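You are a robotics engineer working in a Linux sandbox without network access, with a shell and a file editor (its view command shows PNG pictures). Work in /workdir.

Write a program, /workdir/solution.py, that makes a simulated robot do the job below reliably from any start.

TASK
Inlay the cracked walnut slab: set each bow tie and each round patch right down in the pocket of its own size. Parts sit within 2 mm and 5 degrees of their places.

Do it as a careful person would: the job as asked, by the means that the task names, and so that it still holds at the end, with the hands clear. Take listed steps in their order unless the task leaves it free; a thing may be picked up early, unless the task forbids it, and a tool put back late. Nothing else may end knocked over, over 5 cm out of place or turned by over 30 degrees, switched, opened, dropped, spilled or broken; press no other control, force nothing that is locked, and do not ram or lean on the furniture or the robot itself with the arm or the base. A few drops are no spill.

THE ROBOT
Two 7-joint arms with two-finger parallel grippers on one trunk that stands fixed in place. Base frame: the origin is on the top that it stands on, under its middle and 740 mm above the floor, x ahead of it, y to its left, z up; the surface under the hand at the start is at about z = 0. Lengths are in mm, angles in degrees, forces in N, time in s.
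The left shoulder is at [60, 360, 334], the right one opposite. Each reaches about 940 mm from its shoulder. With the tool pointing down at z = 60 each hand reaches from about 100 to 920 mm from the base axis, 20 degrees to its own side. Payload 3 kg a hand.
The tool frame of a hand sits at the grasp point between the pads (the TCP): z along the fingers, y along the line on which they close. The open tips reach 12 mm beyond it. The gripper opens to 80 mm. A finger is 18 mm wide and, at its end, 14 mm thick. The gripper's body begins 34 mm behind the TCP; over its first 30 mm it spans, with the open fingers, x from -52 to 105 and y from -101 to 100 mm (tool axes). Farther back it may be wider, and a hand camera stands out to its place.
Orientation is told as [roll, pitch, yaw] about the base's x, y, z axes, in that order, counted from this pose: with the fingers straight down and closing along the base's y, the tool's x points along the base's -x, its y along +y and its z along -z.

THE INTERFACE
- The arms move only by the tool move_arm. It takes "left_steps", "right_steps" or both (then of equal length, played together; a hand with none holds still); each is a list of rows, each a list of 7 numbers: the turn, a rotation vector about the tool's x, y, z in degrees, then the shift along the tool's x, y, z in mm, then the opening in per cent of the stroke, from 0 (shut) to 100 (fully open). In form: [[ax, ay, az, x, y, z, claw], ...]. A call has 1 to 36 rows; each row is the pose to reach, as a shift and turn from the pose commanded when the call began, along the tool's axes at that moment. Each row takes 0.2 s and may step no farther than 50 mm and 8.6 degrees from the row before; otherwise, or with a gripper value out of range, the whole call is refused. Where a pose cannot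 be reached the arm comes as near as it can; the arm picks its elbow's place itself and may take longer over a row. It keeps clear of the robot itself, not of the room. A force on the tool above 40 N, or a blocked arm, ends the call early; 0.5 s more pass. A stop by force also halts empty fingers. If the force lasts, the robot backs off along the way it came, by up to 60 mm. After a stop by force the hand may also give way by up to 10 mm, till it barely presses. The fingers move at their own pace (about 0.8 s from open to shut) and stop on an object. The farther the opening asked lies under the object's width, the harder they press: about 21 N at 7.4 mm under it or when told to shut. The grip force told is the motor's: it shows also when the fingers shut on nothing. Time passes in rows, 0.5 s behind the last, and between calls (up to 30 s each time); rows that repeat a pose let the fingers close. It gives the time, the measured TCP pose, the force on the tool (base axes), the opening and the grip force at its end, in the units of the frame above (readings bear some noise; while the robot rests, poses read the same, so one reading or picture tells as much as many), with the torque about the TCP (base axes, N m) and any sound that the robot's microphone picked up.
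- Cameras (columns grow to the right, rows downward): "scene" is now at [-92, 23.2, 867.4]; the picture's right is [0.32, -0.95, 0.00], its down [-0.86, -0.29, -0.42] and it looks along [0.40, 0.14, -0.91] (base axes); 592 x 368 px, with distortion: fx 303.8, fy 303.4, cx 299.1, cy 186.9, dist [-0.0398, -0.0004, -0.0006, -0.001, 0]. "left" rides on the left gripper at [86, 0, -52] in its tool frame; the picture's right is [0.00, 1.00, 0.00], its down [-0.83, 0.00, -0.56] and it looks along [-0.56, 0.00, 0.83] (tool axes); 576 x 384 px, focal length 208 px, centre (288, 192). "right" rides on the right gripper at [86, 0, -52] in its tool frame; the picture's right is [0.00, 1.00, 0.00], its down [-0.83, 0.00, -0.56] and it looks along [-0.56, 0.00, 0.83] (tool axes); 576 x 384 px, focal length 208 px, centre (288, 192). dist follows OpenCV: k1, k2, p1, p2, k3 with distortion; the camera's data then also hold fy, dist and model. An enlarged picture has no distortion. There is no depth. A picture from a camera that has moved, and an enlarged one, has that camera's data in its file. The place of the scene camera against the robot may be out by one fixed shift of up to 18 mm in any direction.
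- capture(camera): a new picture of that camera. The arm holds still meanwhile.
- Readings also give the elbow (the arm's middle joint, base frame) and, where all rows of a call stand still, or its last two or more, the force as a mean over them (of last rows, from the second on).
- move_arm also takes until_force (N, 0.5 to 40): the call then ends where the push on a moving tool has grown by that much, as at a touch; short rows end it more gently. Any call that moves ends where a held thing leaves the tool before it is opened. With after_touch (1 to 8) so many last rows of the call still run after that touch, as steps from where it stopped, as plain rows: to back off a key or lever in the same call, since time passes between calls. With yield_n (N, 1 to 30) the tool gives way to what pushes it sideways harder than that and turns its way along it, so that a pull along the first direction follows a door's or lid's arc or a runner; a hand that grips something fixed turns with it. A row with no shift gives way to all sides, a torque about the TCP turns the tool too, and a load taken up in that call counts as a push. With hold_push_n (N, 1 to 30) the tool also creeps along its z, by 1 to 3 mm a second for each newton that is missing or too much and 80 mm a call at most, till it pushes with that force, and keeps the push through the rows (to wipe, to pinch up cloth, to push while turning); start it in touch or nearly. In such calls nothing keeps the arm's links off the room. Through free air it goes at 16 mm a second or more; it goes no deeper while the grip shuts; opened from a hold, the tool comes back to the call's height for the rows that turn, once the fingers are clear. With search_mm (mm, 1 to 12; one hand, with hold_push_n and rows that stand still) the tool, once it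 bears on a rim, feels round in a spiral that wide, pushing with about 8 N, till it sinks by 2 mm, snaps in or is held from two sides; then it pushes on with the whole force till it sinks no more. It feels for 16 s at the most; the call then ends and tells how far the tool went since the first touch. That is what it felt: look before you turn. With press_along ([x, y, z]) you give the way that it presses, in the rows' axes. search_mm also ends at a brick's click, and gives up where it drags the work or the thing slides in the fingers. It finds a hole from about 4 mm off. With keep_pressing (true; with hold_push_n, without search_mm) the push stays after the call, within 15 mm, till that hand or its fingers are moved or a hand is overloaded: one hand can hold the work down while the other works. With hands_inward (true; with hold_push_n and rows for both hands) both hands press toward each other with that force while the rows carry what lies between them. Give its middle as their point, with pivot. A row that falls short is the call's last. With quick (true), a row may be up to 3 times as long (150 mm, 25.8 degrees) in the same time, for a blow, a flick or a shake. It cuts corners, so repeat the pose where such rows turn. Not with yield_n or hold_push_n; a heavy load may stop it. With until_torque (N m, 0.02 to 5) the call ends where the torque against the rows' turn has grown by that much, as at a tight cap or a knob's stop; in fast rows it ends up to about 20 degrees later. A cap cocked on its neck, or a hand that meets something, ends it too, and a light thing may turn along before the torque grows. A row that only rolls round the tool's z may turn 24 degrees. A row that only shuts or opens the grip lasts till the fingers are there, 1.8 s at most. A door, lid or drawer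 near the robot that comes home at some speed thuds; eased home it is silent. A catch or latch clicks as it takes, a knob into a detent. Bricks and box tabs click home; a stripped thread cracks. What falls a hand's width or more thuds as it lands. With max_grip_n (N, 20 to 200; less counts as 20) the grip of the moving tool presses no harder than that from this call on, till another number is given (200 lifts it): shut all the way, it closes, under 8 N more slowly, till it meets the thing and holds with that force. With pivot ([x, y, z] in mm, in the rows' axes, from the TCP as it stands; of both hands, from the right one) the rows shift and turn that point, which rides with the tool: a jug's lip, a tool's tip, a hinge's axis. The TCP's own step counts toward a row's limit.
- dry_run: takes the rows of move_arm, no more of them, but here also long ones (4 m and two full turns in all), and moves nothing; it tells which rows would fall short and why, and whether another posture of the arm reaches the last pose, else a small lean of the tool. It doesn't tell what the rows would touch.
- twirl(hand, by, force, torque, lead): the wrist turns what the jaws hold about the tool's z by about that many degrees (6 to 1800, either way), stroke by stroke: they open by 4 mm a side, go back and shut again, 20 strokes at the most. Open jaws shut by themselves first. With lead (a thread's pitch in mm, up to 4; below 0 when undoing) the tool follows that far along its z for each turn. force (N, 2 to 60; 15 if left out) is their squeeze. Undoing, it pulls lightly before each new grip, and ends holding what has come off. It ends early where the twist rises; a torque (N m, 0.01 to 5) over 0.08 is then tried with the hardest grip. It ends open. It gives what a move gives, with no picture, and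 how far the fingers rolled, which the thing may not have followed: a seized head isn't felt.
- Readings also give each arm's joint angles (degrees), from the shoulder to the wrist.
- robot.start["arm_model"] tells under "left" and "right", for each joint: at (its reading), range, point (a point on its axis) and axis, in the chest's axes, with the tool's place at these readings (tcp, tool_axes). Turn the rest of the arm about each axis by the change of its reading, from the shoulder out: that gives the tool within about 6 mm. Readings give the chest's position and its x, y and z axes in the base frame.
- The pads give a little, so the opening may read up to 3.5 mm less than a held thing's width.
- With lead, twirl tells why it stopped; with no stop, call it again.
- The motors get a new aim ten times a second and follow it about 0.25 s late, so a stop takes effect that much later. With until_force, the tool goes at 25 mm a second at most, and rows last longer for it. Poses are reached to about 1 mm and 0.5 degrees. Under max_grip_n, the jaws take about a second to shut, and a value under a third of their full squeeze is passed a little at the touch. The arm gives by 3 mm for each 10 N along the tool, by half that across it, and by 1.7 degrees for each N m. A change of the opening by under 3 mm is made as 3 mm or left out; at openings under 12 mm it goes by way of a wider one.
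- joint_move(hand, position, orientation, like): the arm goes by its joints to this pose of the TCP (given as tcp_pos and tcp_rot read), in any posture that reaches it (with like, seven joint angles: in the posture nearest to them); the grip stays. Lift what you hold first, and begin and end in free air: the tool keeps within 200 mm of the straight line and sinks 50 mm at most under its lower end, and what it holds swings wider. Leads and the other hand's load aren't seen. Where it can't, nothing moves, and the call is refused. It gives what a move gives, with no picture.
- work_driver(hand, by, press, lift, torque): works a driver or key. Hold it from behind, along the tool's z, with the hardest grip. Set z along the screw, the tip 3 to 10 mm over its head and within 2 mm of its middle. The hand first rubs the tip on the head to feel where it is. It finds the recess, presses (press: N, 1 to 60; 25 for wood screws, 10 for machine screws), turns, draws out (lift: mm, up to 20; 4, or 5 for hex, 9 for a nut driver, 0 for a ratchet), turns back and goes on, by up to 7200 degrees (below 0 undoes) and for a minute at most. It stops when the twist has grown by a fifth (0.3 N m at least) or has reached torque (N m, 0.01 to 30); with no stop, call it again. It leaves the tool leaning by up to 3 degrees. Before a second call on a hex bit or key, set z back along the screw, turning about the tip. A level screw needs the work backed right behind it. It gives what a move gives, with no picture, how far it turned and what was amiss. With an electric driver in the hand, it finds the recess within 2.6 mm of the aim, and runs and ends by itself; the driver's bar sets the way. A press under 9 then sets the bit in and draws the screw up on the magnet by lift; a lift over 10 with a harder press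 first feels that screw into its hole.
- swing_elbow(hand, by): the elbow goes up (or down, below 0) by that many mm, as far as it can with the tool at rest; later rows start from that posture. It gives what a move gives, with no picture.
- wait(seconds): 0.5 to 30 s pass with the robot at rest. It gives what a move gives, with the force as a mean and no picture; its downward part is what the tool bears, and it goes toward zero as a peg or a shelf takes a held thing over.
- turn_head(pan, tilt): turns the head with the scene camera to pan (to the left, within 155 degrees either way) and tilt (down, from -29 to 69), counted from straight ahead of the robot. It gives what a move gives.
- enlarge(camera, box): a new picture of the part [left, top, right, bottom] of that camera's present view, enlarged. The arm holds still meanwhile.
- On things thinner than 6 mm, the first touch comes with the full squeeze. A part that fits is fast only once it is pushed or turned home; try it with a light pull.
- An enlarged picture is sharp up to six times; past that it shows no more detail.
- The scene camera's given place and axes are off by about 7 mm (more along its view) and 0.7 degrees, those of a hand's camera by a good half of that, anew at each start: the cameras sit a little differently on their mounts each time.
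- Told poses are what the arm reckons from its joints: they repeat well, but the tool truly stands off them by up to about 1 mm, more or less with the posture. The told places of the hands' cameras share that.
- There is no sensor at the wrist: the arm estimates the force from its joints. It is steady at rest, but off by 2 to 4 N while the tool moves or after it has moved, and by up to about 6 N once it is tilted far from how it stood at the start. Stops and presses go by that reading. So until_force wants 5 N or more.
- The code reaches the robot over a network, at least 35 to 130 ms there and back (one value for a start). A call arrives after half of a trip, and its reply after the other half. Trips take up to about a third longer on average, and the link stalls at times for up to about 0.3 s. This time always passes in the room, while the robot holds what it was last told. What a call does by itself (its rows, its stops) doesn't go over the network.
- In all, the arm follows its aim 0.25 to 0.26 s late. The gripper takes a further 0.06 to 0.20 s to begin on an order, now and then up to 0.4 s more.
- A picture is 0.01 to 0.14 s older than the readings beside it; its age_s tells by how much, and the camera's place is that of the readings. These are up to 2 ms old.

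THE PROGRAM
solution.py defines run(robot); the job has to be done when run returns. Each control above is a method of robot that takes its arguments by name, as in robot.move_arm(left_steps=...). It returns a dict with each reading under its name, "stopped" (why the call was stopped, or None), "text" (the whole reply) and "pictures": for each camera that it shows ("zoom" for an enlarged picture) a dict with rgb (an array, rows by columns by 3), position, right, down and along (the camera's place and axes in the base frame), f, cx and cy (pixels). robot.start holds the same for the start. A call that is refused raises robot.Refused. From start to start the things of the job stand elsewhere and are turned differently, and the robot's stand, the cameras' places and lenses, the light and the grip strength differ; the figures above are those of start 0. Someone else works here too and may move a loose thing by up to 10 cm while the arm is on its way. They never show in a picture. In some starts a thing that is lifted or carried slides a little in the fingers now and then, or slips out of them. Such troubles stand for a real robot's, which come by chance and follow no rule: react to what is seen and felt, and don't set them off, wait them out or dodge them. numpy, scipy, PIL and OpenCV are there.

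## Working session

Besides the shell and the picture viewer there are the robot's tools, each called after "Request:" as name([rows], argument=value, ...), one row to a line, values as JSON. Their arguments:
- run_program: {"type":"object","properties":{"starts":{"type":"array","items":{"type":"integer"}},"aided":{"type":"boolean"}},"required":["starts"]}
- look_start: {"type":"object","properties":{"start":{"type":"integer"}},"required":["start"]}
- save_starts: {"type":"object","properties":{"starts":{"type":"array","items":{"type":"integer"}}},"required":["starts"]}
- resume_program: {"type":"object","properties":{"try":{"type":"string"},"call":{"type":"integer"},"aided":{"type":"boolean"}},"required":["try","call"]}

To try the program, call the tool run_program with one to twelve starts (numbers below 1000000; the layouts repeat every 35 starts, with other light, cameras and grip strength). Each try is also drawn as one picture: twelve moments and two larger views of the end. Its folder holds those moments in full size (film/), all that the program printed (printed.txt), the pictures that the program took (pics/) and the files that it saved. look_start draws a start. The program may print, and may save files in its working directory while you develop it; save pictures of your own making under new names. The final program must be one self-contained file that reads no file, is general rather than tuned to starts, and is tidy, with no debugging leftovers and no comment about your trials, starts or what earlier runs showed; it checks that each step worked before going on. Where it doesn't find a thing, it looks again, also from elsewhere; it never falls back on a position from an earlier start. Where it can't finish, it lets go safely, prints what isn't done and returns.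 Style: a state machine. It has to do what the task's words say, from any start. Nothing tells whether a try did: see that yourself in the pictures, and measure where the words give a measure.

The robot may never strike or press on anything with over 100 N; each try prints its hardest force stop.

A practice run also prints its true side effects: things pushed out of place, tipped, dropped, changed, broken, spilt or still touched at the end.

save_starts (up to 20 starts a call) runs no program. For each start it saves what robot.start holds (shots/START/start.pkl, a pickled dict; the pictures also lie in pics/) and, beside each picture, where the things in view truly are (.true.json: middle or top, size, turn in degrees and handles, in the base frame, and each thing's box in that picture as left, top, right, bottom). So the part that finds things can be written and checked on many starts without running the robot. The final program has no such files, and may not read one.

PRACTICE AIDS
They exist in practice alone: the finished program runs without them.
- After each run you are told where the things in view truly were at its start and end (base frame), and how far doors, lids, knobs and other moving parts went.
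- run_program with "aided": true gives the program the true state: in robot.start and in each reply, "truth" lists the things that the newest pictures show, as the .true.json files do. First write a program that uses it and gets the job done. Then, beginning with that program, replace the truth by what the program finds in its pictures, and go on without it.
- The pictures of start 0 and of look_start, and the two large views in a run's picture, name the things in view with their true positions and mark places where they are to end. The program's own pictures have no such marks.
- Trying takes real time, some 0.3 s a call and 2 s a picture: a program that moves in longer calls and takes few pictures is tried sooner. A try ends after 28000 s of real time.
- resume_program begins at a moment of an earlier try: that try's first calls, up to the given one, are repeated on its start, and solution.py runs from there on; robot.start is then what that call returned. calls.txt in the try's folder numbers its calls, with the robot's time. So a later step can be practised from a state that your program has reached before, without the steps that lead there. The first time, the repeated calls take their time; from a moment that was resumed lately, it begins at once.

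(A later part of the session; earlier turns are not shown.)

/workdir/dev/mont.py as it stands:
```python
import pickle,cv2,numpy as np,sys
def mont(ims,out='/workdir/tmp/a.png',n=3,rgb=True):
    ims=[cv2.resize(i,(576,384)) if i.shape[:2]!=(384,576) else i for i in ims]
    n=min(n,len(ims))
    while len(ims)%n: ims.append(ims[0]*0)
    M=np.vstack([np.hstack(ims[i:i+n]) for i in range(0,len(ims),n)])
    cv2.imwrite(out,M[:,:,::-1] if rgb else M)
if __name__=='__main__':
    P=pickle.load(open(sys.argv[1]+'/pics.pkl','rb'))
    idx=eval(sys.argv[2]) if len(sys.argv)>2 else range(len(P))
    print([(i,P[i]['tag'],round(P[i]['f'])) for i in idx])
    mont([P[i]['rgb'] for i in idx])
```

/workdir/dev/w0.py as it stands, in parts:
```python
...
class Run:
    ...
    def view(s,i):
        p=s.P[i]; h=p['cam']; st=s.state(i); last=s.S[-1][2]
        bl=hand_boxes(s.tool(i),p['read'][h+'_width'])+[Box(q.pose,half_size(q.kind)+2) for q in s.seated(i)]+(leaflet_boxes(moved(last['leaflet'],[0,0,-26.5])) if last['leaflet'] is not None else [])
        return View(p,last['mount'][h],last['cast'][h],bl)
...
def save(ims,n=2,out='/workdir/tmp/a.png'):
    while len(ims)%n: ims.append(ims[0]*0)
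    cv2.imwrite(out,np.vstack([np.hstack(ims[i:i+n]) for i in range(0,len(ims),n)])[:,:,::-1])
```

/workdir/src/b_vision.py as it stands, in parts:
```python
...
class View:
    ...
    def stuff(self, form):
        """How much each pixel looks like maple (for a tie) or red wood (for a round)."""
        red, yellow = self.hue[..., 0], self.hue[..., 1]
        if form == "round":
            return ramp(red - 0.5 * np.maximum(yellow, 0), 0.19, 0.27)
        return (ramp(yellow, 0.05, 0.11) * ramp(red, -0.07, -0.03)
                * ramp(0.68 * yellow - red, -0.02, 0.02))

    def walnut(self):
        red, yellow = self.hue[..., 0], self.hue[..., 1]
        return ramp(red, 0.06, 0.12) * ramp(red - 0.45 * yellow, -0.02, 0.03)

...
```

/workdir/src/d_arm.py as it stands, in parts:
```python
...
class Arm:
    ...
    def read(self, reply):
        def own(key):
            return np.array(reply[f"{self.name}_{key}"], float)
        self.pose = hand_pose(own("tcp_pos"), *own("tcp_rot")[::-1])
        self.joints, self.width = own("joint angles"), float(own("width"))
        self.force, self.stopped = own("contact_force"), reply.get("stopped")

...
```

```bash
cd /workdir; sed -n 718,900p runs/017_start4/log.txt | cut -c1-200 | grep -vE "^#[0-9]+ t[0-9.]+ joint.*\] $"
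```

```text
#508 t740.3 move_ l  [435.6, -324.5, 65.9] [-0.1, -0.1, 29.9] F [-0.7, 1.6, -2.2] w 41.6 q [61, 64, 1, 57, -1, 59, 92] 
#509 enlarge left pic80
  fit fit_part [ 434.1 -324.8   10.7] 0.0 seen 1.0 agree 0.99 scale 1.004
== PICK ('round', 25)
#510 t741.8 move_ l {'until_force': 10} [434.3, -324.9, 48.3] [0.0, -0.1, 29.9] F [-0.9, 1.3, -1.3] w 41.6 q [61, 66, 1, 56, -1, 58, 92] 
#511 t743.4 move_ l {'until_force': 10} [433.8, -324.8, 23.7] [0.0, -0.1, 29.9] F [-0.8, 1.0, -1.5] w 41.6 q [61, 69, 1, 54, -1, 57, 92] 
#512 t744.9 move_ l  [434.0, -324.1, 24.1] [0.1, 0.2, 30.3] F [-1.7, 1.4, -2.3] w 24.0 q [61, 69, 1, 54, -1, 57, 92] 
#513 t746.1 move_ l  [433.9, -325.3, 65.3] [0.1, 0.2, 29.8] F [-1.5, -0.2, -2.7] w 24.0 q [61, 64, 1, 56, -1, 60, 91] 
#514 enlarge left pic81
  fit measure_in_hand [ 433.9 -326.2   52.6] -0.5 seen 0.83 agree 0.91 scale 1.0
  inhand [ 0.4 -0.8 12.7] [ 0.005  0.012 -1.   ]
== CARRY ('round', 25)
== AIM ('round', 25)
#519 enlarge left pic82
  fit measure_in_hand [290.1 -93.   85.7] 149.9 seen 0.8 agree 0.62 scale 1.0
  fit measure_in_hand [290.1 -93.   85.7] 149.9 seen 0.8 agree 0.62 scale 1.0
  fit measure_in_hand [289.6 -92.7  85.1] 149.2 seen 0.83 agree 0.39 scale 1.0
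  fit measure_in_hand [294.1 -93.7  89. ] 149.2 seen 0.78 agree 0.39 scale 1.0
#520 t756.1 wait r {'seconds': 0.6} [490.0, -620.0, 428.9] [-0.1, 0.0, -30.2] F [1.7, 0.8, 0.0] w 0.0 q [-30, -11, -1, 116, 0, 74, -1] 
25 mm round patch: sits badly in the fingers
  inhand [ 0.4 -0.8 12.7] [ 0.005  0.012 -1.   ]
== SET_DOWN ('round', 25)
#525 enlarge left pic83
  fit measure_in_hand [180.1 -81.2  65.1] -0.3 seen 0.83 agree 0.84 scale 1.0
#526 t767.2 move_ l {'until_force': 10} [179.9, -81.1, 35.4] [0.3, 0.5, 30.5] F [-2.1, 1.1, -1.1] w 24.0 q [77, 22, -2, 144, 4, 14, 102] 
#527 t769.1 move_ l {'until_force': 6} [179.8, -81.7, 24.0] [0.4, 0.5, 30.5] F [-1.2, 0.9, 0.7] w 24.0 q [77, 24, -1, 143, 5, 13, 102] ['stopped in row 6 (left hand): the force on the tool changed by 
#528 t770.4 wait r {'seconds': 0.6} [490.0, -620.0, 428.9] [-0.1, 0.0, -30.2] F [1.7, 0.7, 0.0] w 0.0 q [-30, -11, -1, 116, 0, 74, -1] 
#529 t771.6 move_ l  [179.7, -81.7, 24.1] [0.9, 0.5, 30.4] F [-1.9, 1.0, -0.4] w 41.0 q [76, 24, -1, 143, 5, 14, 101] 
#530 t772.4 move_ l  [179.8, -81.0, 43.7] [0.9, 0.5, 30.4] F [-0.5, 0.2, -3.0] w 41.0 q [77, 21, -2, 144, 4, 16, 102] 
#531 t773.5 move_ l  [180.4, -80.9, 78.4] [0.5, 0.1, 30.4] F [0.2, 1.0, -1.8] w 41.0 q [78, 15, -3, 145, 3, 21, 103] 
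== CHOOSE ('round', 25)
  way left [180.0, -81.7, 23.5, 180.0] tilt 0 cost 0 w 25 41 taker None
== APPROACH ('round', 25)
#533 t777.1 move_ l  [180.3, -81.4, 65.5] [0.0, 0.2, 0.0] F [-0.8, 0.9, -1.0] w 41.0 q [71, 17, 3, 145, -2, 18, 76] 
#534 enlarge left pic84
  fit fit_part [180.2 -82.8  10.7] -0.0 seen 1.0 agree 1.0 scale 1.003
== PICK ('round', 25)
#535 t778.5 move_ l {'until_force': 10} [179.9, -83.0, 48.8] [0.0, -0.2, 0.0] F [-1.4, -0.9, -2.0] w 41.0 q [74, 20, 0, 144, -1, 16, 76] 
#536 t780.2 move_ l {'until_force': 10} [179.9, -83.4, 23.5] [0.0, -0.2, 0.0] F [-1.7, 1.4, -1.5] w 41.0 q [74, 25, 0, 143, -1, 12, 76] 
#537 t781.6 move_ l  [179.9, -83.3, 23.6] [-0.1, -0.2, 0.0] F [-1.7, 1.3, -1.4] w 24.0 q [74, 24, 0, 143, -1, 12, 76] 
#538 t782.9 move_ l  [180.7, -82.3, 65.9] [0.1, 0.3, 0.0] F [-1.5, 0.0, -4.1] w 24.0 q [73, 17, 1, 144, 0, 18, 75] 
#539 enlarge left pic85
  fit measure_in_hand [180.8 -83.7  53.1] -0.0 seen 0.8 agree 0.86 scale 1.0
  inhand [-0.2 -1.4 12.8] [ 0.006  0.001 -1.   ]
== CARRY ('round', 25)
#544 t793.5 joint l  [290.0, -92.3, 99.6] [-0.2, 0.4, 121.0] F [-2.2, 2.1, -3.0] w 0.0 q [59, 17, 3, 136, -3, 26, -174] ['stopped (left hand): the held thing left the tool; the commanded pose is now t
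#545 t794.7 wait r {'seconds': 0.6} [490.0, -620.0, 428.9] [-0.1, 0.0, -30.2] F [1.7, 0.8, 0.0] w 0.0 q [-30, -11, -1, 116, 0, 74, -1] 
25 mm round patch: slipped out of the fingers
== RECOVER ('round', 25)
#550 t804.5 move_ l  [309.9, -110.7, 280.2] [0.0, 30.0, -45.1] F [-1.7, 1.0, -2.1] w 79.6 q [56, 18, 3, 99, 6, 92, 13] 
#551 enlarge left pic86
  strays [('round', [292.0, -91.0, 50.0])] leaflet [661.3, 35.2, 26.5, 92.0]
  parts 2 [(20, [466.6, 307.3, 10.5, 0.0]), (20, [250.3, 385.3, 10.5, -0.0])]
== CHOOSE ('round', 25)
== EXAMINE ('round', 25)
#553 enlarge left pic87
#557 enlarge left pic88
#560 enlarge left pic89
#565 enlarge left pic90
  strays [] leaflet [661.3, 35.2, 26.5, 92.0]
  parts 3 [(25, [292.8, -90.5, 47.0, -145.3, 61]), (20, [466.6, 307.3, 10.5, 0.0]), (20, [250.3, 385.3, 10.5, -0.0])]
== CHOOSE ('round', 25)
  way right [296.2, -88.2, 56.1, -145.3] tilt 16 cost 118 w 25.0 41.0 taker left
== APPROACH ('round', 25)
#573 t842.1 move_ r  [305.8, -81.8, 96.8] [0.1, 16.0, 34.8] F [0.9, 2.1, -1.4] w 40.8 q [34, 6, 13, 151, 4, 39, 10] 
#574 enlarge right pic91
  fit fit_part [294.5 -89.7  46.9] -145.2 seen 1.0 agree 0.72 scale 0.999
== PICK ('round', 25)
#575 t843.6 move_ r {'until_force': 10} [301.5, -84.8, 80.6] [-0.2, 11.7, 35.0] F [1.3, 1.9, -0.2] w 40.8 q [35, 7, 13, 154, 2, 30, 11] 
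#576 t845.2 move_ r {'until_force': 10} [297.5, -87.9, 56.2] [-0.2, 11.8, 35.0] F [1.0, 1.2, 1.2] w 40.8 q [40, 11, 8, 155, 2, 26, 11] 
#577 t846.6 move_ r  [297.2, -86.9, 56.8] [-0.2, 11.7, 35.0] F [-0.9, 3.1, 1.5] w 24.0 q [40, 11, 8, 155, 2, 26, 11] 
#578 t847.9 move_ r  [303.9, -84.0, 96.7] [-0.2, 11.8, 35.0] F [1.4, 1.4, -2.1] w 24.0 q [39, 4, 9, 154, 3, 33, 10] 
#579 enlarge right pic92
  fit measure_in_hand [301.7 -86.3  87. ] -145.2 seen 0.78 agree 0.81 scale 1.0
  inhand [ 1.1 -0.6 10.1] [-0.702 -0.021 -0.712]
== SET_DOWN ('round', 25)
#580 t855.2 move_ r {'until_force': 6} [304.5, -83.3, 61.7] [-0.2, 11.8, 35.0] F [1.8, 0.1, 1.0] w 24.0 q [39, 11, 8, 153, 2, 27, 11] ['stopped in row 9 (right hand): the force on the tool changed by 
#581 t856.4 move_ r  [304.5, -83.3, 61.7] [-0.2, 11.8, 35.0] F [2.1, 0.0, 0.2] w 38.0 q [39, 11, 8, 153, 2, 27, 11] 
#582 t858.8 move_ r {'until_force': 15} [311.3, -78.2, 102.9] [-0.2, 11.8, 35.0] F [-0.3, 1.0, -0.8] w 38.0 q [39, 4, 9, 153, 3, 35, 10] 
25 mm round patch: no better place to put it down
  cpu 4.7
== RECOVER ('round', 25)
#584 t862.3 move_ r  [301.9, -60.4, 280.9] [0.2, 29.8, 90.1] F [2.3, 1.9, 1.2] w 80.0 q [56, -9, 2, 135, -15, 80, -26] 
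#585 enlarge right pic93
  strays [('round', [295.0, -89.0, 50.0])] leaflet [661.3, 35.2, 26.5, 92.0]
  parts 2 [(20, [466.6, 307.3, 10.5, 0.0]), (20, [250.3, 385.3, 10.5, -0.0])]
== CHOOSE ('round', 25)
== EXAMINE ('round', 25)
#587 enlarge right pic94
#591 enlarge right pic95
#597 enlarge right pic96
#602 enlarge right pic97
  strays [] leaflet [661.3, 35.2, 26.5, 92.0]
  parts 3 [(25, [294.7, -89.5, 46.9, -147.2, 49]), (20, [466.6, 307.3, 10.5, 0.0]), (20, [250.3, 385.3, 10.5, -0.0])]
== CHOOSE ('round', 25)
  way right [303.5, -83.8, 56.0, -147.2] tilt 34 cost 340 w 25 41 taker None
== APPROACH ('round', 25)
#604 t893.3 move_ r  [323.4, -71.2, 90.8] [0.0, 34.0, 32.9] F [0.3, 0.5, 1.5] w 41.0 q [46, 18, -1, 134, 8, 62, 6] 
#605 enlarge right pic98
  fit fit_part [294.7 -89.6  46.2] -147.2 seen 1.0 agree 0.99 scale 0.999
== PICK ('round', 25)
#606 t894.9 move_ r {'until_force': 10} [315.8, -75.4, 75.9] [-0.5, 34.8, 33.0] F [-0.5, 1.7, -0.3] w 41.0 q [46, 19, -1, 134, 8, 61, 6] 
#607 t896.5 move_ r {'until_force': 10} [303.6, -83.8, 55.4] [-0.5, 34.8, 33.0] F [2.2, 1.9, 3.7] w 41.0 q [44, 21, 1, 137, 8, 57, 7] 
#608 t898.0 move_ r  [303.6, -83.4, 55.8] [-0.4, 34.7, 33.0] F [1.0, 5.2, 1.3] w 24.0 q [44, 21, 1, 137, 8, 57, 7] 
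#609 t899.2 move_ r  [322.8, -70.9, 89.5] [-1.0, 35.0, 33.2] F [0.7, 2.4, 1.2] w 24.0 q [44, 19, 1, 133, 6, 63, 7] 
#610 enlarge right pic99
  fit measure_in_hand [314.5 -77.4  80.1] -147.3 seen 0.82 agree 0.88 scale 1.0
  inhand [ 3.2 -0.6 13.7] [-0.268 -0.028 -0.963]
== CARRY ('round', 25)
== AIM ('round', 25)
#615 enlarge right pic100
  fit measure_in_hand [292.5 -93.1  86.4] 59.7 seen 0.83 agree 0.93 scale 1.0
#616 enlarge right pic101
  fit fit_pocket [292.6 -90.8  39. ] 0.0 seen 1.0 agree 0.97 scale 1.0
  inhand [ 2.8  1.  13.8] [-0.256 -0.015 -0.966]
  pocket [292.6, -90.8, 39.0, 0.0] goal [292.3, -89.8, 53.5, 60.0]
== INSERT ('round', 25)
#617 t908.7 move_ r  [292.9, -89.1, 83.5] [-1.2, -14.7, -119.6] F [2.1, 1.4, 2.3] w 24.0 q [48, 6, 1, 154, -3, 34, -188] 
#618 t909.5 move_ r  [292.3, -89.6, 72.1] [-1.0, -15.1, -120.1] F [-0.3, 3.0, 1.3] w 24.0 q [48, 8, 1, 154, -3, 33, -187] 
#619 t911.6 move_ r {'until_force': 7} [292.5, -89.9, 53.4] [-0.8, -14.5, -120.2] F [0.6, 1.4, 1.1] w 24.0 q [48, 12, 1, 153, -4, 29, -186] ['stopped in row 6 (right hand): the force on the tool chang
#620 t912.8 move_ r {'hold_push_n': 14, 'press_along': [0.25038000405444133, 0.013517451949877093, 0.9680532692277217]} [292.5, -89.8, 53.2] [-0.6, -14.6, -120.3] F [-2.3, -1.8, 13.6] w 24.0 q [48, 12
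#621 t914.1 wait r {'seconds': 0.6} [292.5, -89.8, 53.2] [-0.6, -14.6, -120.3] F [-2.2, -1.8, 13.4] w 24.0 q [48, 12, 1, 153, -5, 29, -186] 
#622 t915.9 move_ r  [292.5, -89.7, 53.3] [-0.6, -14.6, -120.3] F [1.4, 1.0, 0.9] w 34.0 q [48, 12, 1, 153, -5, 29, -186] 
#623 t916.9 move_ r  [292.0, -90.2, 75.4] [-0.6, -14.6, -120.3] F [2.0, 2.0, -1.0] w 34.0 q [48, 8, 2, 154, -4, 33, -186] 
== PRESS ('round', 25)
#624 t918.4 move_ r  [292.1, -90.0, 75.4] [-0.6, -14.6, -119.8] F [2.5, 0.7, 0.4] w 0.0 q [48, 8, 2, 154, -4, 33, -187] 
#625 t920.4 move_ r {'until_force': 8} [291.1, -94.5, 64.2] [-0.6, -14.6, -119.8] F [1.8, 1.6, 2.3] w 0.0 q [48, 9, 2, 154, -5, 31, -186] ['stopped in row 6 (right hand): the force on the tool changed
```

```bash
cd /workdir; sed -n 76,235p runs/017_start26/log.txt | cut -c1-200 | grep -vE "^#[0-9]+ t[0-9.]+ joint.*\] $"; sed -n 355,436p runs/017_start26/log.txt | cut -c1-200 | grep -vE "^#[0-9]+ t[0-9.]+ joint.*\] $"; grep "^#259" runs/017_start4/log.txt; grep -A3 "^259" runs/017_start4/calls.txt | cut -c1-400
```

```text
#63 enlarge right pic19
#67 enlarge left pic20
#69 enlarge left pic21
  strays [('tie', [473.0, 27.0, 50.0]), ('tie', [464.0, 190.0, 50.0]), ('tie', [467.0, 224.0, 50.0]), ('round', [331.0, -364.0, 10.0]), ('round', [248.0, -334.0, 10.0])] leaflet [655.0, 32.5, 26.5, 95
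  parts 11 [(96, [326.9, -255.9, 10.5, 71.0]), (84, [199.8, 384.4, 10.5, 83.8]), (72, [518.5, -256.6, 10.5, -73.6]), (72, [379.0, 389.7, 10.5, -74.5]), (60, [468.0, 400.9, 10.5, -87.4]), (60, [209.0, 
  cpu 4.7
== CHOOSE 
== EXAMINE 
#74 enlarge left pic22
#78 enlarge left pic23
#81 enlarge left pic24
#82 joint_move REFUSED it found no way there; nothing moved
#83 t121.0 wait r {'seconds': 0.6} [489.9, -619.7, 429.5] [0.0, 0.0, -30.1] F [0.2, 2.1, -1.1] w 80.0 q [-30, -11, -1, 116, 0, 74, -1] 
#86 enlarge left pic25
  strays [('round', [248.0, -334.0, 10.0])] leaflet [655.0, 32.5, 26.5, 95.0]
  parts 11 [(96, [326.9, -255.9, 10.5, 71.0]), (84, [199.8, 384.4, 10.5, 83.8]), (72, [518.5, -256.6, 10.5, -73.6]), (72, [379.0, 389.7, 10.5, -74.5]), (60, [468.0, 400.9, 10.5, -87.4]), (60, [209.0, 
== CHOOSE 
== EXAMINE 
#89 enlarge left pic26
#92 enlarge left pic27
#95 joint_move REFUSED it found no way there; nothing moved
#96 t137.9 wait r {'seconds': 0.6} [489.8, -619.6, 429.5] [0.0, 0.0, -30.1] F [0.3, 2.2, -1.1] w 80.0 q [-30, -11, -1, 116, 0, 74, -1] 
#98 enlarge left pic28
#99 joint_move REFUSED it found no way there; nothing moved
#100 t141.1 wait r {'seconds': 0.6} [489.9, -619.6, 429.5] [0.0, 0.0, -30.1] F [0.4, 1.8, -1.5] w 80.0 q [-30, -11, -1, 116, 0, 74, -1] 
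#103 joint_move REFUSED it found no way there; nothing moved
#104 t146.2 wait r {'seconds': 0.6} [489.9, -619.6, 429.5] [0.0, 0.0, -30.1] F [1.4, 2.7, -1.6] w 80.0 q [-30, -11, -1, 116, 0, 74, -1] 
#109 enlarge left pic29
  strays [] leaflet [655.0, 32.5, 26.5, 95.0]
  parts 12 [(96, [326.9, -255.9, 10.5, 71.0]), (84, [199.8, 384.4, 10.5, 83.8]), (72, [518.5, -256.6, 10.5, -73.6]), (72, [379.0, 389.7, 10.5, -74.5]), (60, [468.0, 400.9, 10.5, -87.4]), (60, [209.0, 
== CHOOSE 
  way left [326.9, -255.9, 23.5, 71.0] tilt 0 cost 75 w 19.4 35.4 taker None
== APPROACH ('tie', 96)
#113 t160.9 move_ l  [326.9, -256.6, 65.0] [-0.2, 0.2, -109.2] F [0.0, -0.4, -1.2] w 35.5 q [67, 42, -1, 98, 1, 40, -43] 
#114 enlarge left pic30
  fit fit_part [ 327.6 -256.4   10.8] 70.9 seen 1.0 agree 0.71 scale 1.006
== PICK ('tie', 96)
#115 t162.2 move_ l {'until_force': 10} [327.7, -255.7, 49.7] [0.1, -0.3, -109.2] F [1.7, -0.5, 0.2] w 35.5 q [67, 44, -1, 98, 1, 38, -43] 
#116 t163.8 move_ l {'until_force': 10} [327.4, -256.5, 23.1] [0.1, -0.3, -109.2] F [0.3, -1.0, 0.3] w 35.5 q [67, 47, 0, 96, 1, 36, -43] 
#117 t165.1 move_ l  [327.6, -256.5, 23.5] [-0.1, 0.1, -108.8] F [0.0, -0.6, -0.2] w 18.4 q [67, 47, -1, 96, 1, 37, -43] 
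#118 t166.3 move_ l  [327.3, -255.8, 65.8] [0.1, -0.1, -109.3] F [-0.4, -3.4, -1.4] w 18.2 q [67, 42, 0, 98, 0, 40, -43] 
#119 enlarge left pic31
  fit measure_in_hand [ 328.  -255.4   53.3] 70.7 seen 0.66 agree 0.9 scale 1.0
  inhand [ 0.6  0.5 12.5] [ 0.005 -0.003 -1.   ]
== CARRY ('tie', 96)
== AIM ('tie', 96)
#127 enlarge left pic32
  fit measure_in_hand [409.7 257.6  86.4] -175.8 seen 0.64 agree 0.98 scale 1.0
#128 enlarge left pic33
  fit fit_pocket [353.6 255.5  39.1] 4.1 seen 0.49 agree 0.95 scale 1.0
  inhand [ 0.9 -1.5 12.7] [ 0.001 -0.002 -1.   ]
  pocket [353.6, 255.5, 39.0, 4.1] goal [354.4, 257.1, 52.2, -176.0]
== INSERT ('tie', 96)
#129 t177.6 move_ l  [354.4, 257.2, 81.9] [-0.4, 0.0, 4.3] F [1.5, -0.5, -1.6] w 18.2 q [38, -2, -19, 171, -1, 10, 24] 
#130 t178.5 move_ l  [354.1, 257.0, 70.6] [0.1, 0.1, 3.7] F [-0.4, -0.6, -1.0] w 18.2 q [39, 2, -18, 171, 4, 8, 20] 
#131 t180.4 move_ l {'until_force': 7} [354.1, 257.3, 52.9] [0.0, 0.1, 4.3] F [-0.9, 0.6, -0.2] w 18.2 q [34, 7, -9, 170, 17, 4, 11] ['stopped in row 6 (left hand): the force on the tool changed by as
#132 t181.6 move_ l {'hold_push_n': 14, 'press_along': [-0.0017453283658983092, 1.3552527156068805e-20, 0.9999984769132878]} [354.1, 257.3, 52.8] [-0.1, 0.1, 4.2] F [-3.4, 1.9, 12.8] w 18.2 q [33, 7, 
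#133 t182.8 wait r {'seconds': 0.6} [490.3, -619.4, 429.7] [0.1, 0.0, -30.1] F [0.2, 1.9, 0.1] w 80.0 q [-30, -11, -1, 116, 0, 74, -1] 
#134 t185.1 move_ l  [354.0, 258.1, 52.8] [-0.1, 0.0, 4.2] F [0.6, -1.4, -0.5] w 28.3 q [33, 7, -9, 170, 18, 4, 11] 
#135 t186.3 move_ l  [354.1, 257.8, 75.4] [0.0, 0.0, 4.2] F [0.1, -0.5, -2.0] w 28.3 q [39, 0, -20, 171, 1, 9, 23] 
== PRESS ('tie', 96)
#136 t187.6 move_ l  [354.1, 257.8, 75.4] [-0.1, 0.0, 4.3] F [0.2, -1.0, -2.1] w 0.0 q [39, 0, -20, 171, 1, 9, 23] 
#137 t189.5 move_ l {'until_force': 8} [354.4, 256.2, 62.1] [0.0, 0.0, 4.3] F [0.1, -0.6, 1.0] w 0.0 q [38, 4, -15, 170, 12, 6, 15] ['stopped in row 6 (left hand): the force on the tool changed by as 
#138 t190.7 move_ l {'hold_push_n': 18, 'press_along': [-0.0, -0.0, 1.0]} [354.4, 256.2, 62.1] [0.0, 0.0, 4.3] F [-3.3, 0.5, 11.3] w 0.0 q [38, 4, -15, 170, 12, 6, 15] 
#139 t191.7 move_ l  [354.2, 256.1, 92.0] [0.0, -0.1, 4.3] F [-0.6, -0.7, -1.1] w 0.0 q [39, -4, -22, 172, -8, 13, 29] 
== CHOOSE ('tie', 96)
  way left [204.4, 426.1, 19.8, -96.2] tilt 45 cost 239 w 31.9 47.9 taker right
== APPROACH ('tie', 84)
#142 t198.4 move_ l  [207.8, 455.7, 49.1] [-0.1, 45.1, 83.7] F [1.6, -2.4, -1.3] w 47.5 q [-47, 8, -2, 168, 32, 49, 3] 
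#143 enlarge left pic34
  fit fit_part [204.  385.1  10.6] 83.7 seen 1.0 agree 0.65 scale 1.002
84 mm bow tie: has shifted
== CHOOSE ('tie', 84)
  way left [208.6, 426.9, 19.9, -96.3] tilt 45 cost 238 w 31.9 47.9 taker right
== APPROACH ('tie', 84)
#145 t201.6 move_ l  [211.4, 456.3, 50.0] [-0.1, 45.1, 83.7] F [1.0, -0.4, -1.0] w 47.5 q [-47, 8, -2, 167, 33, 49, 3] 
#146 enlarge left pic35
  fit fit_part [204.4 385.6  10.7] 84.0 seen 1.0 agree 0.78 scale 1.004
== PICK ('tie', 84)
#147 t202.9 move_ l {'until_force': 10} [210.8, 445.4, 37.9] [0.0, 45.1, 83.7] F [1.8, 0.9, 1.0] w 47.5 q [-46, 11, -1, 168, 36, 46, 1] 
#148 t204.5 move_ l {'until_force': 10} [208.7, 427.2, 19.2] [0.1, 44.8, 84.2] F [1.3, 0.5, 0.2] w 47.5 q [-45, 16, 2, 168, 43, 42, -3] 
#149 t206.2 move_ l  [208.7, 427.3, 19.3] [0.1, 44.8, 84.2] F [1.4, 0.6, 0.3] w 30.7 q [-45, 15, 2, 168, 43, 42, -3] 
#150 t207.3 move_ l  [211.9, 456.9, 50.5] [0.1, 44.8, 84.2] F [1.6, -1.9, -1.3] w 30.7 q [-46, 8, -3, 167, 33, 49, 3] 
#151 enlarge left pic36
  fit measure_in_hand [207.9 415.4  43.3] 83.1 seen 0.97 agree 0.85 scale 1.0
  inhand [24.6 -0.3 34.5] [ 0.713 -0.004 -0.701]
== SET_DOWN ('tie', 84)
#152 t215.9 move_ l {'until_force': 15} [212.6, 457.0, 90.0] [-0.1, 45.1, 84.1] F [1.5, -0.1, -3.5] w 30.7 q [-47, -2, -4, 170, 28, 56, 9] 
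#153 t225.7 move_ l {'until_force': 15} [211.9, 456.5, 129.8] [-0.1, 45.1, 84.1] F [1.7, -2.4, -2.3] w 30.7 q [-48, -13, -5, 171, 23, 65, 14] 
#154 t235.6 move_ l {'until_force': 15} [211.8, 457.1, 169.7] [-0.1, 45.1, 84.1] F [3.3, -1.9, -2.0] w 30.7 q [-49, -22, -5, 170, 20, 73, 18] 
#155 t248.5 move_ l {'until_force': 6} [212.3, 457.6, 19.2] [-0.1, 45.1, 84.1] F [0.5, -3.1, -0.3] w 30.7 q [-45, 17, -3, 164, 38, 45, -2] ['stopped in row 32 (left hand): the force on the tool change
#156 t249.7 move_ l  [212.3, 457.6, 19.1] [-0.1, 45.1, 84.1] F [-0.1, -3.5, -1.5] w 44.8 q [-45, 17, -3, 164, 38, 45, -2] 
#157 t251.9 move_ l {'until_force': 15} [215.1, 486.8, 48.7] [-0.1, 45.1, 84.1] F [0.1, -3.0, -1.6] w 44.8 q [-46, 11, -7, 163, 30, 51, 3] 
84 mm bow tie: no better place to put it down
  cpu 27.5
== RECOVER ('tie', 84)
#159 t255.7 move_ l  [233.9, 415.8, 241.4] [0.1, 30.0, 0.0] F [-0.1, -0.7, -3.2] w 79.7 q [-11, -42, -1, 168, -6, 84, -9] 
#160 enlarge left pic37
  strays [] leaflet [655.0, 32.5, 26.5, 95.0]
  parts 11 [(84, [207.4, 416.5, 10.5, 83.1]), (72, [518.5, -256.6, 10.5, -73.6]), (72, [379.0, 389.7, 10.5, -74.5]), (60, [468.0, 400.9, 10.5, -87.4]), (60, [209.0, -242.2, 10.5, 73.2]), (48, [445.1, 
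== CHOOSE ('tie', 84)
  way left [207.4, 416.5, 19.9, -96.9] tilt 45 cost 184 w 17.4 33.4 taker right
== APPROACH ('tie', 84)
#162 t261.9 move_ l  [210.8, 446.1, 49.5] [-0.1, 44.9, 83.0] F [1.2, -1.8, -0.1] w 33.8 q [-31, 8, -15, 168, 36, 49, 1] 
#163 enlarge left pic38
  fit fit_part [208.4 416.5  10.7] 83.1 seen 1.0 agree 0.67 scale 1.003
== PICK ('tie', 84)
#164 t263.2 move_ l {'until_force': 10} [209.8, 434.3, 37.9] [-0.1, 45.0, 82.9] F [0.9, -0.7, 0.0] w 33.8 q [-30, 11, -13, 169, 41, 47, -2] 
#165 t264.8 move_ l {'until_force': 10} [209.0, 416.8, 20.5] [-0.1, 45.0, 82.9] F [2.4, -1.4, 0.8] w 33.8 q [-30, 15, -9, 169, 49, 44, -6] 
#166 t266.1 move_ l  [209.1, 416.7, 20.4] [-0.1, 44.9, 83.0] F [2.2, -1.4, 0.5] w 18.2 q [-30, 15, -9, 169, 49, 44, -6] 
#167 t267.3 move_ l  [212.2, 445.8, 49.1] [0.3, 45.4, 83.3] F [0.9, -1.8, -1.6] w 18.2 q [-31, 9, -15, 168, 37, 50, 1] 
#168 enlarge left pic39
  fit measure_in_hand [213.1 445.3  41.2] 84.2 seen 0.65 agree 0.85 scale 1.0
  inhand [-5.3 -1.   5.8] [ 0.703 -0.013 -0.711]
== SET_DOWN ('tie', 84)
#254 t382.8 move_ l {'until_force': 10} [380.6, 390.2, 23.7] [0.2, -0.2, 105.9] F [0.4, 0.2, 0.0] w 33.1 q [-4, 15, -1, 166, 0, -1, 100] 
#255 t384.2 move_ l  [380.5, 390.2, 23.5] [0.2, -0.2, 105.5] F [-0.4, -1.1, 0.6] w 14.6 q [-4, 15, -1, 166, 0, -1, 100] 
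#256 t385.4 move_ l  [380.5, 389.4, 65.8] [0.2, 0.3, 106.0] F [0.6, -0.5, -2.8] w 14.6 q [-4, 4, 0, 169, 3, 7, 99] 
#257 enlarge left pic50
  fit measure_in_hand [381.9 388.6  53.7] -73.9 seen 0.62 agree 0.93 scale 1.0
  inhand [ 1.1 -1.2 12.1] [-0.005 -0.001 -1.   ]
== CARRY ('tie', 72)
#260 t389.6 joint l  [417.2, 234.2, 98.7] [-0.2, 0.1, 40.2] F [0.8, 0.3, -1.2] w 0.0 q [9, 2, 10, 160, -1, 18, 60] ['stopped (left hand): the held thing left the tool; the commanded pose is now the me
#261 t390.8 wait r {'seconds': 0.6} [490.6, -619.1, 429.6] [0.1, -0.1, -29.7] F [1.5, 1.5, -0.5] w 0.0 q [-29, -11, -2, 116, 0, 74, -1] 
72 mm bow tie: slipped out of the fingers
== RECOVER ('tie', 72)
#264 t396.4 move_ l  [417.1, 206.6, 280.5] [-0.1, 29.8, -90.1] F [-0.6, 1.7, -3.7] w 79.6 q [36, -14, -1, 142, -26, 72, -43] 
#265 enlarge left pic51
  strays [('tie', [478.0, 64.0, 50.0]), ('tie', [467.0, 221.0, 50.0]), ('tie', [411.0, 234.0, 50.0])] leaflet [655.0, 32.5, 26.5, 95.0]
  parts 8 [(60, [468.0, 400.9, 10.5, -87.4]), (60, [209.0, -242.2, 10.5, 73.2]), (48, [445.1, -278.2, 10.5, -61.2]), (48, [279.2, 381.6, 10.5, -79.3]), (35, [283.9, 475.8, 10.5, -0.0]), (30, [249.9, -
== CHOOSE ('tie', 72)
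== EXAMINE ('tie', 72)
#267 enlarge left pic52
#271 enlarge left pic53
#277 enlarge left pic54
#280 enlarge left pic55
  strays [('tie', [467.0, 221.0, 50.0]), ('tie', [411.0, 234.0, 50.0])] leaflet [655.0, 32.5, 26.5, 95.0]
  parts 8 [(60, [468.0, 400.9, 10.5, -87.4]), (60, [209.0, -242.2, 10.5, 73.2]), (48, [445.1, -278.2, 10.5, -61.2]), (48, [279.2, 381.6, 10.5, -79.3]), (35, [283.9, 475.8, 10.5, -0.0]), (30, [249.9, -
== CHOOSE ('tie', 72)
== EXAMINE ('tie', 72)
#283 enlarge left pic56
#287 enlarge left pic57
#290 enlarge left pic58
#298 t447.2 move_ r  [500.7, 185.8, 196.9] [0.1, -0.1, 134.9] F [0.5, 0.0, 1.1] w 79.4 q [47, 35, 4, 89, -3, 57, -82] 
#299 enlarge right pic59
  strays [('tie', [411.0, 234.0, 50.0])] leaflet [655.0, 32.5, 26.5, 95.0]
  parts 8 [(60, [468.0, 400.9, 10.5, -87.4]), (60, [209.0, -242.2, 10.5, 73.2]), (48, [445.1, -278.2, 10.5, -61.2]), (48, [279.2, 381.6, 10.5, -79.3]), (35, [283.9, 475.8, 10.5, -0.0]), (30, [249.9, -
== CHOOSE ('tie', 72)
== EXAMINE ('tie', 72)
#304 enlarge right pic60
#308 enlarge right pic61
#311 enlarge right pic62
#314 enlarge right pic63
  strays [] leaflet [655.0, 32.5, 26.5, 95.0]
  parts 8 [(60, [468.0, 400.9, 10.5, -87.4]), (60, [209.0, -242.2, 10.5, 73.2]), (48, [445.1, -278.2, 10.5, -61.2]), (48, [279.2, 381.6, 10.5, -79.3]), (35, [283.9, 475.8, 10.5, -0.0]), (30, [249.9, -
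== CHOOSE ('tie', 72)
== SURVEY ('tie', 72)
#259 t373.7 move_ l {'until_force': 10} [145.9, -242.8, 39.8] [0.0, -15.1, -92.8] F [-1.0, 1.8, -2.0] w 30.0 q [76, 36, 6, 122, 1, 7, -14] ["left hand out of reach, approached as far as the arm can: row 1 (row 1: the arm would meet the robot's body; s"]
259 373.7 s move_arm
260 374.7 s move_arm
261 375.5 s move_arm
262 377.4 s joint_move
```

```bash
cd /workdir; python3 dev/mont.py runs/017_start26 "[19,20,21,22,51,60,61,62,63]"
```

```text
[(19, '#63', 388), (20, '#67', 351), (21, '#69', 386), (22, '#74', 403), (51, '#265', 337), (60, '#304', 573), (61, '#308', 666), (62, '#311', 666), (63, '#314', 662)]
```

View /workdir/tmp/a.png

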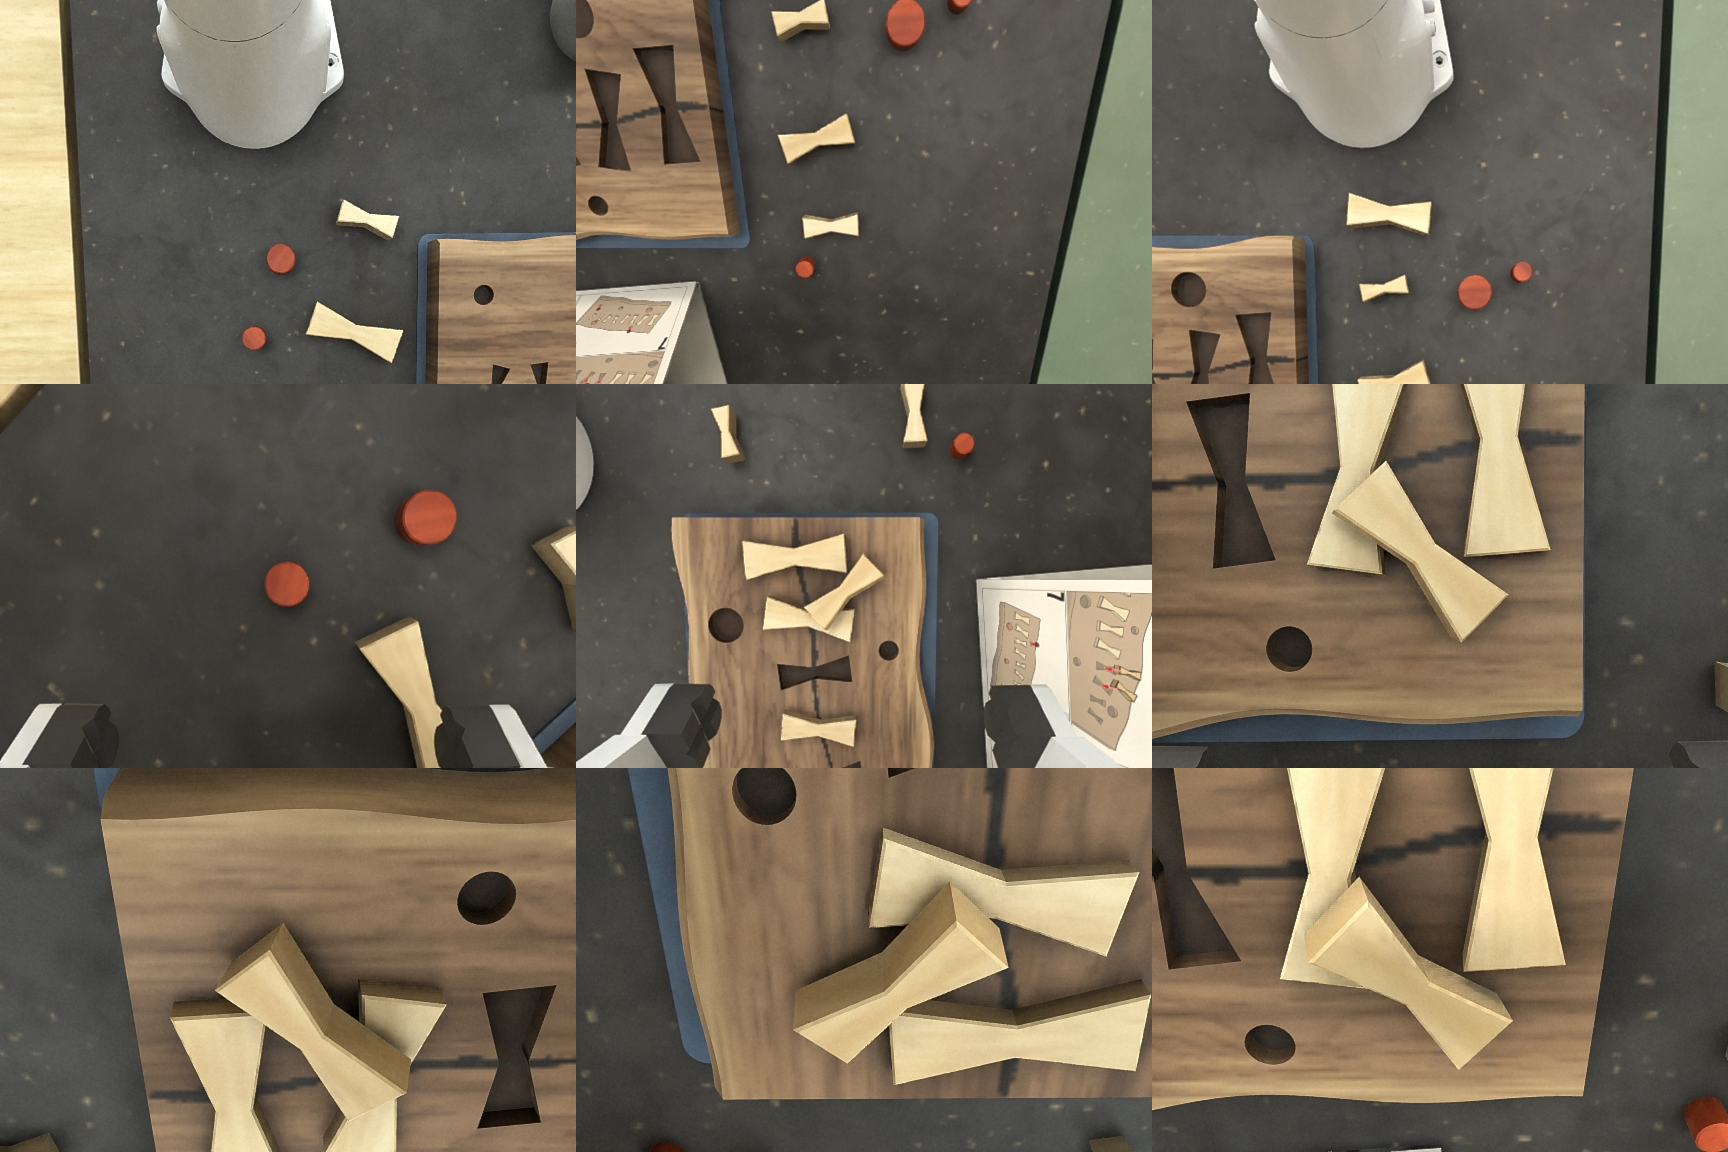

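```bash
cd /workdir; cat > dev/w2.py <<'EOF'
exec(open('/workdir/dev/w0.py').read())
R=Run(sys.argv[1]); ims=[]
for i in eval(sys.argv[2]):
    v=R.view(i); print(i,R.P[i]['cam'],R.S[-1][2]['cast'])
    ims.append(cv2.resize(np.uint8(np.dstack([v.stuff('round'),v.stuff('tie'),v.walnut()*0.6])*255),(576,384)))
save(ims,3)
EOF
python3 dev/w2.py 017_start26 "[19,20,21,22,51,60,61,62,63]"
```

```text
19 right {'left': array([0.04912806, 0.08691645]), 'right': array([0.00963831, 0.05433702])}
20 left {'left': array([0.04912806, 0.08691645]), 'right': array([0.00963831, 0.05433702])}
21 left {'left': array([0.04912806, 0.08691645]), 'right': array([0.00963831, 0.05433702])}
22 left {'left': array([0.04912806, 0.08691645]), 'right': array([0.00963831, 0.05433702])}
51 left {'left': array([0.04912806, 0.08691645]), 'right': array([0.00963831, 0.05433702])}
60 right {'left': array([0.04912806, 0.08691645]), 'right': array([0.00963831, 0.05433702])}
61 right {'left': array([0.04912806, 0.08691645]), 'right': array([0.00963831, 0.05433702])}
62 right {'left': array([0.04912806, 0.08691645]), 'right': array([0.00963831, 0.05433702])}
63 right {'left': array([0.04912806, 0.08691645]), 'right': array([0.00963831, 0.05433702])}
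```

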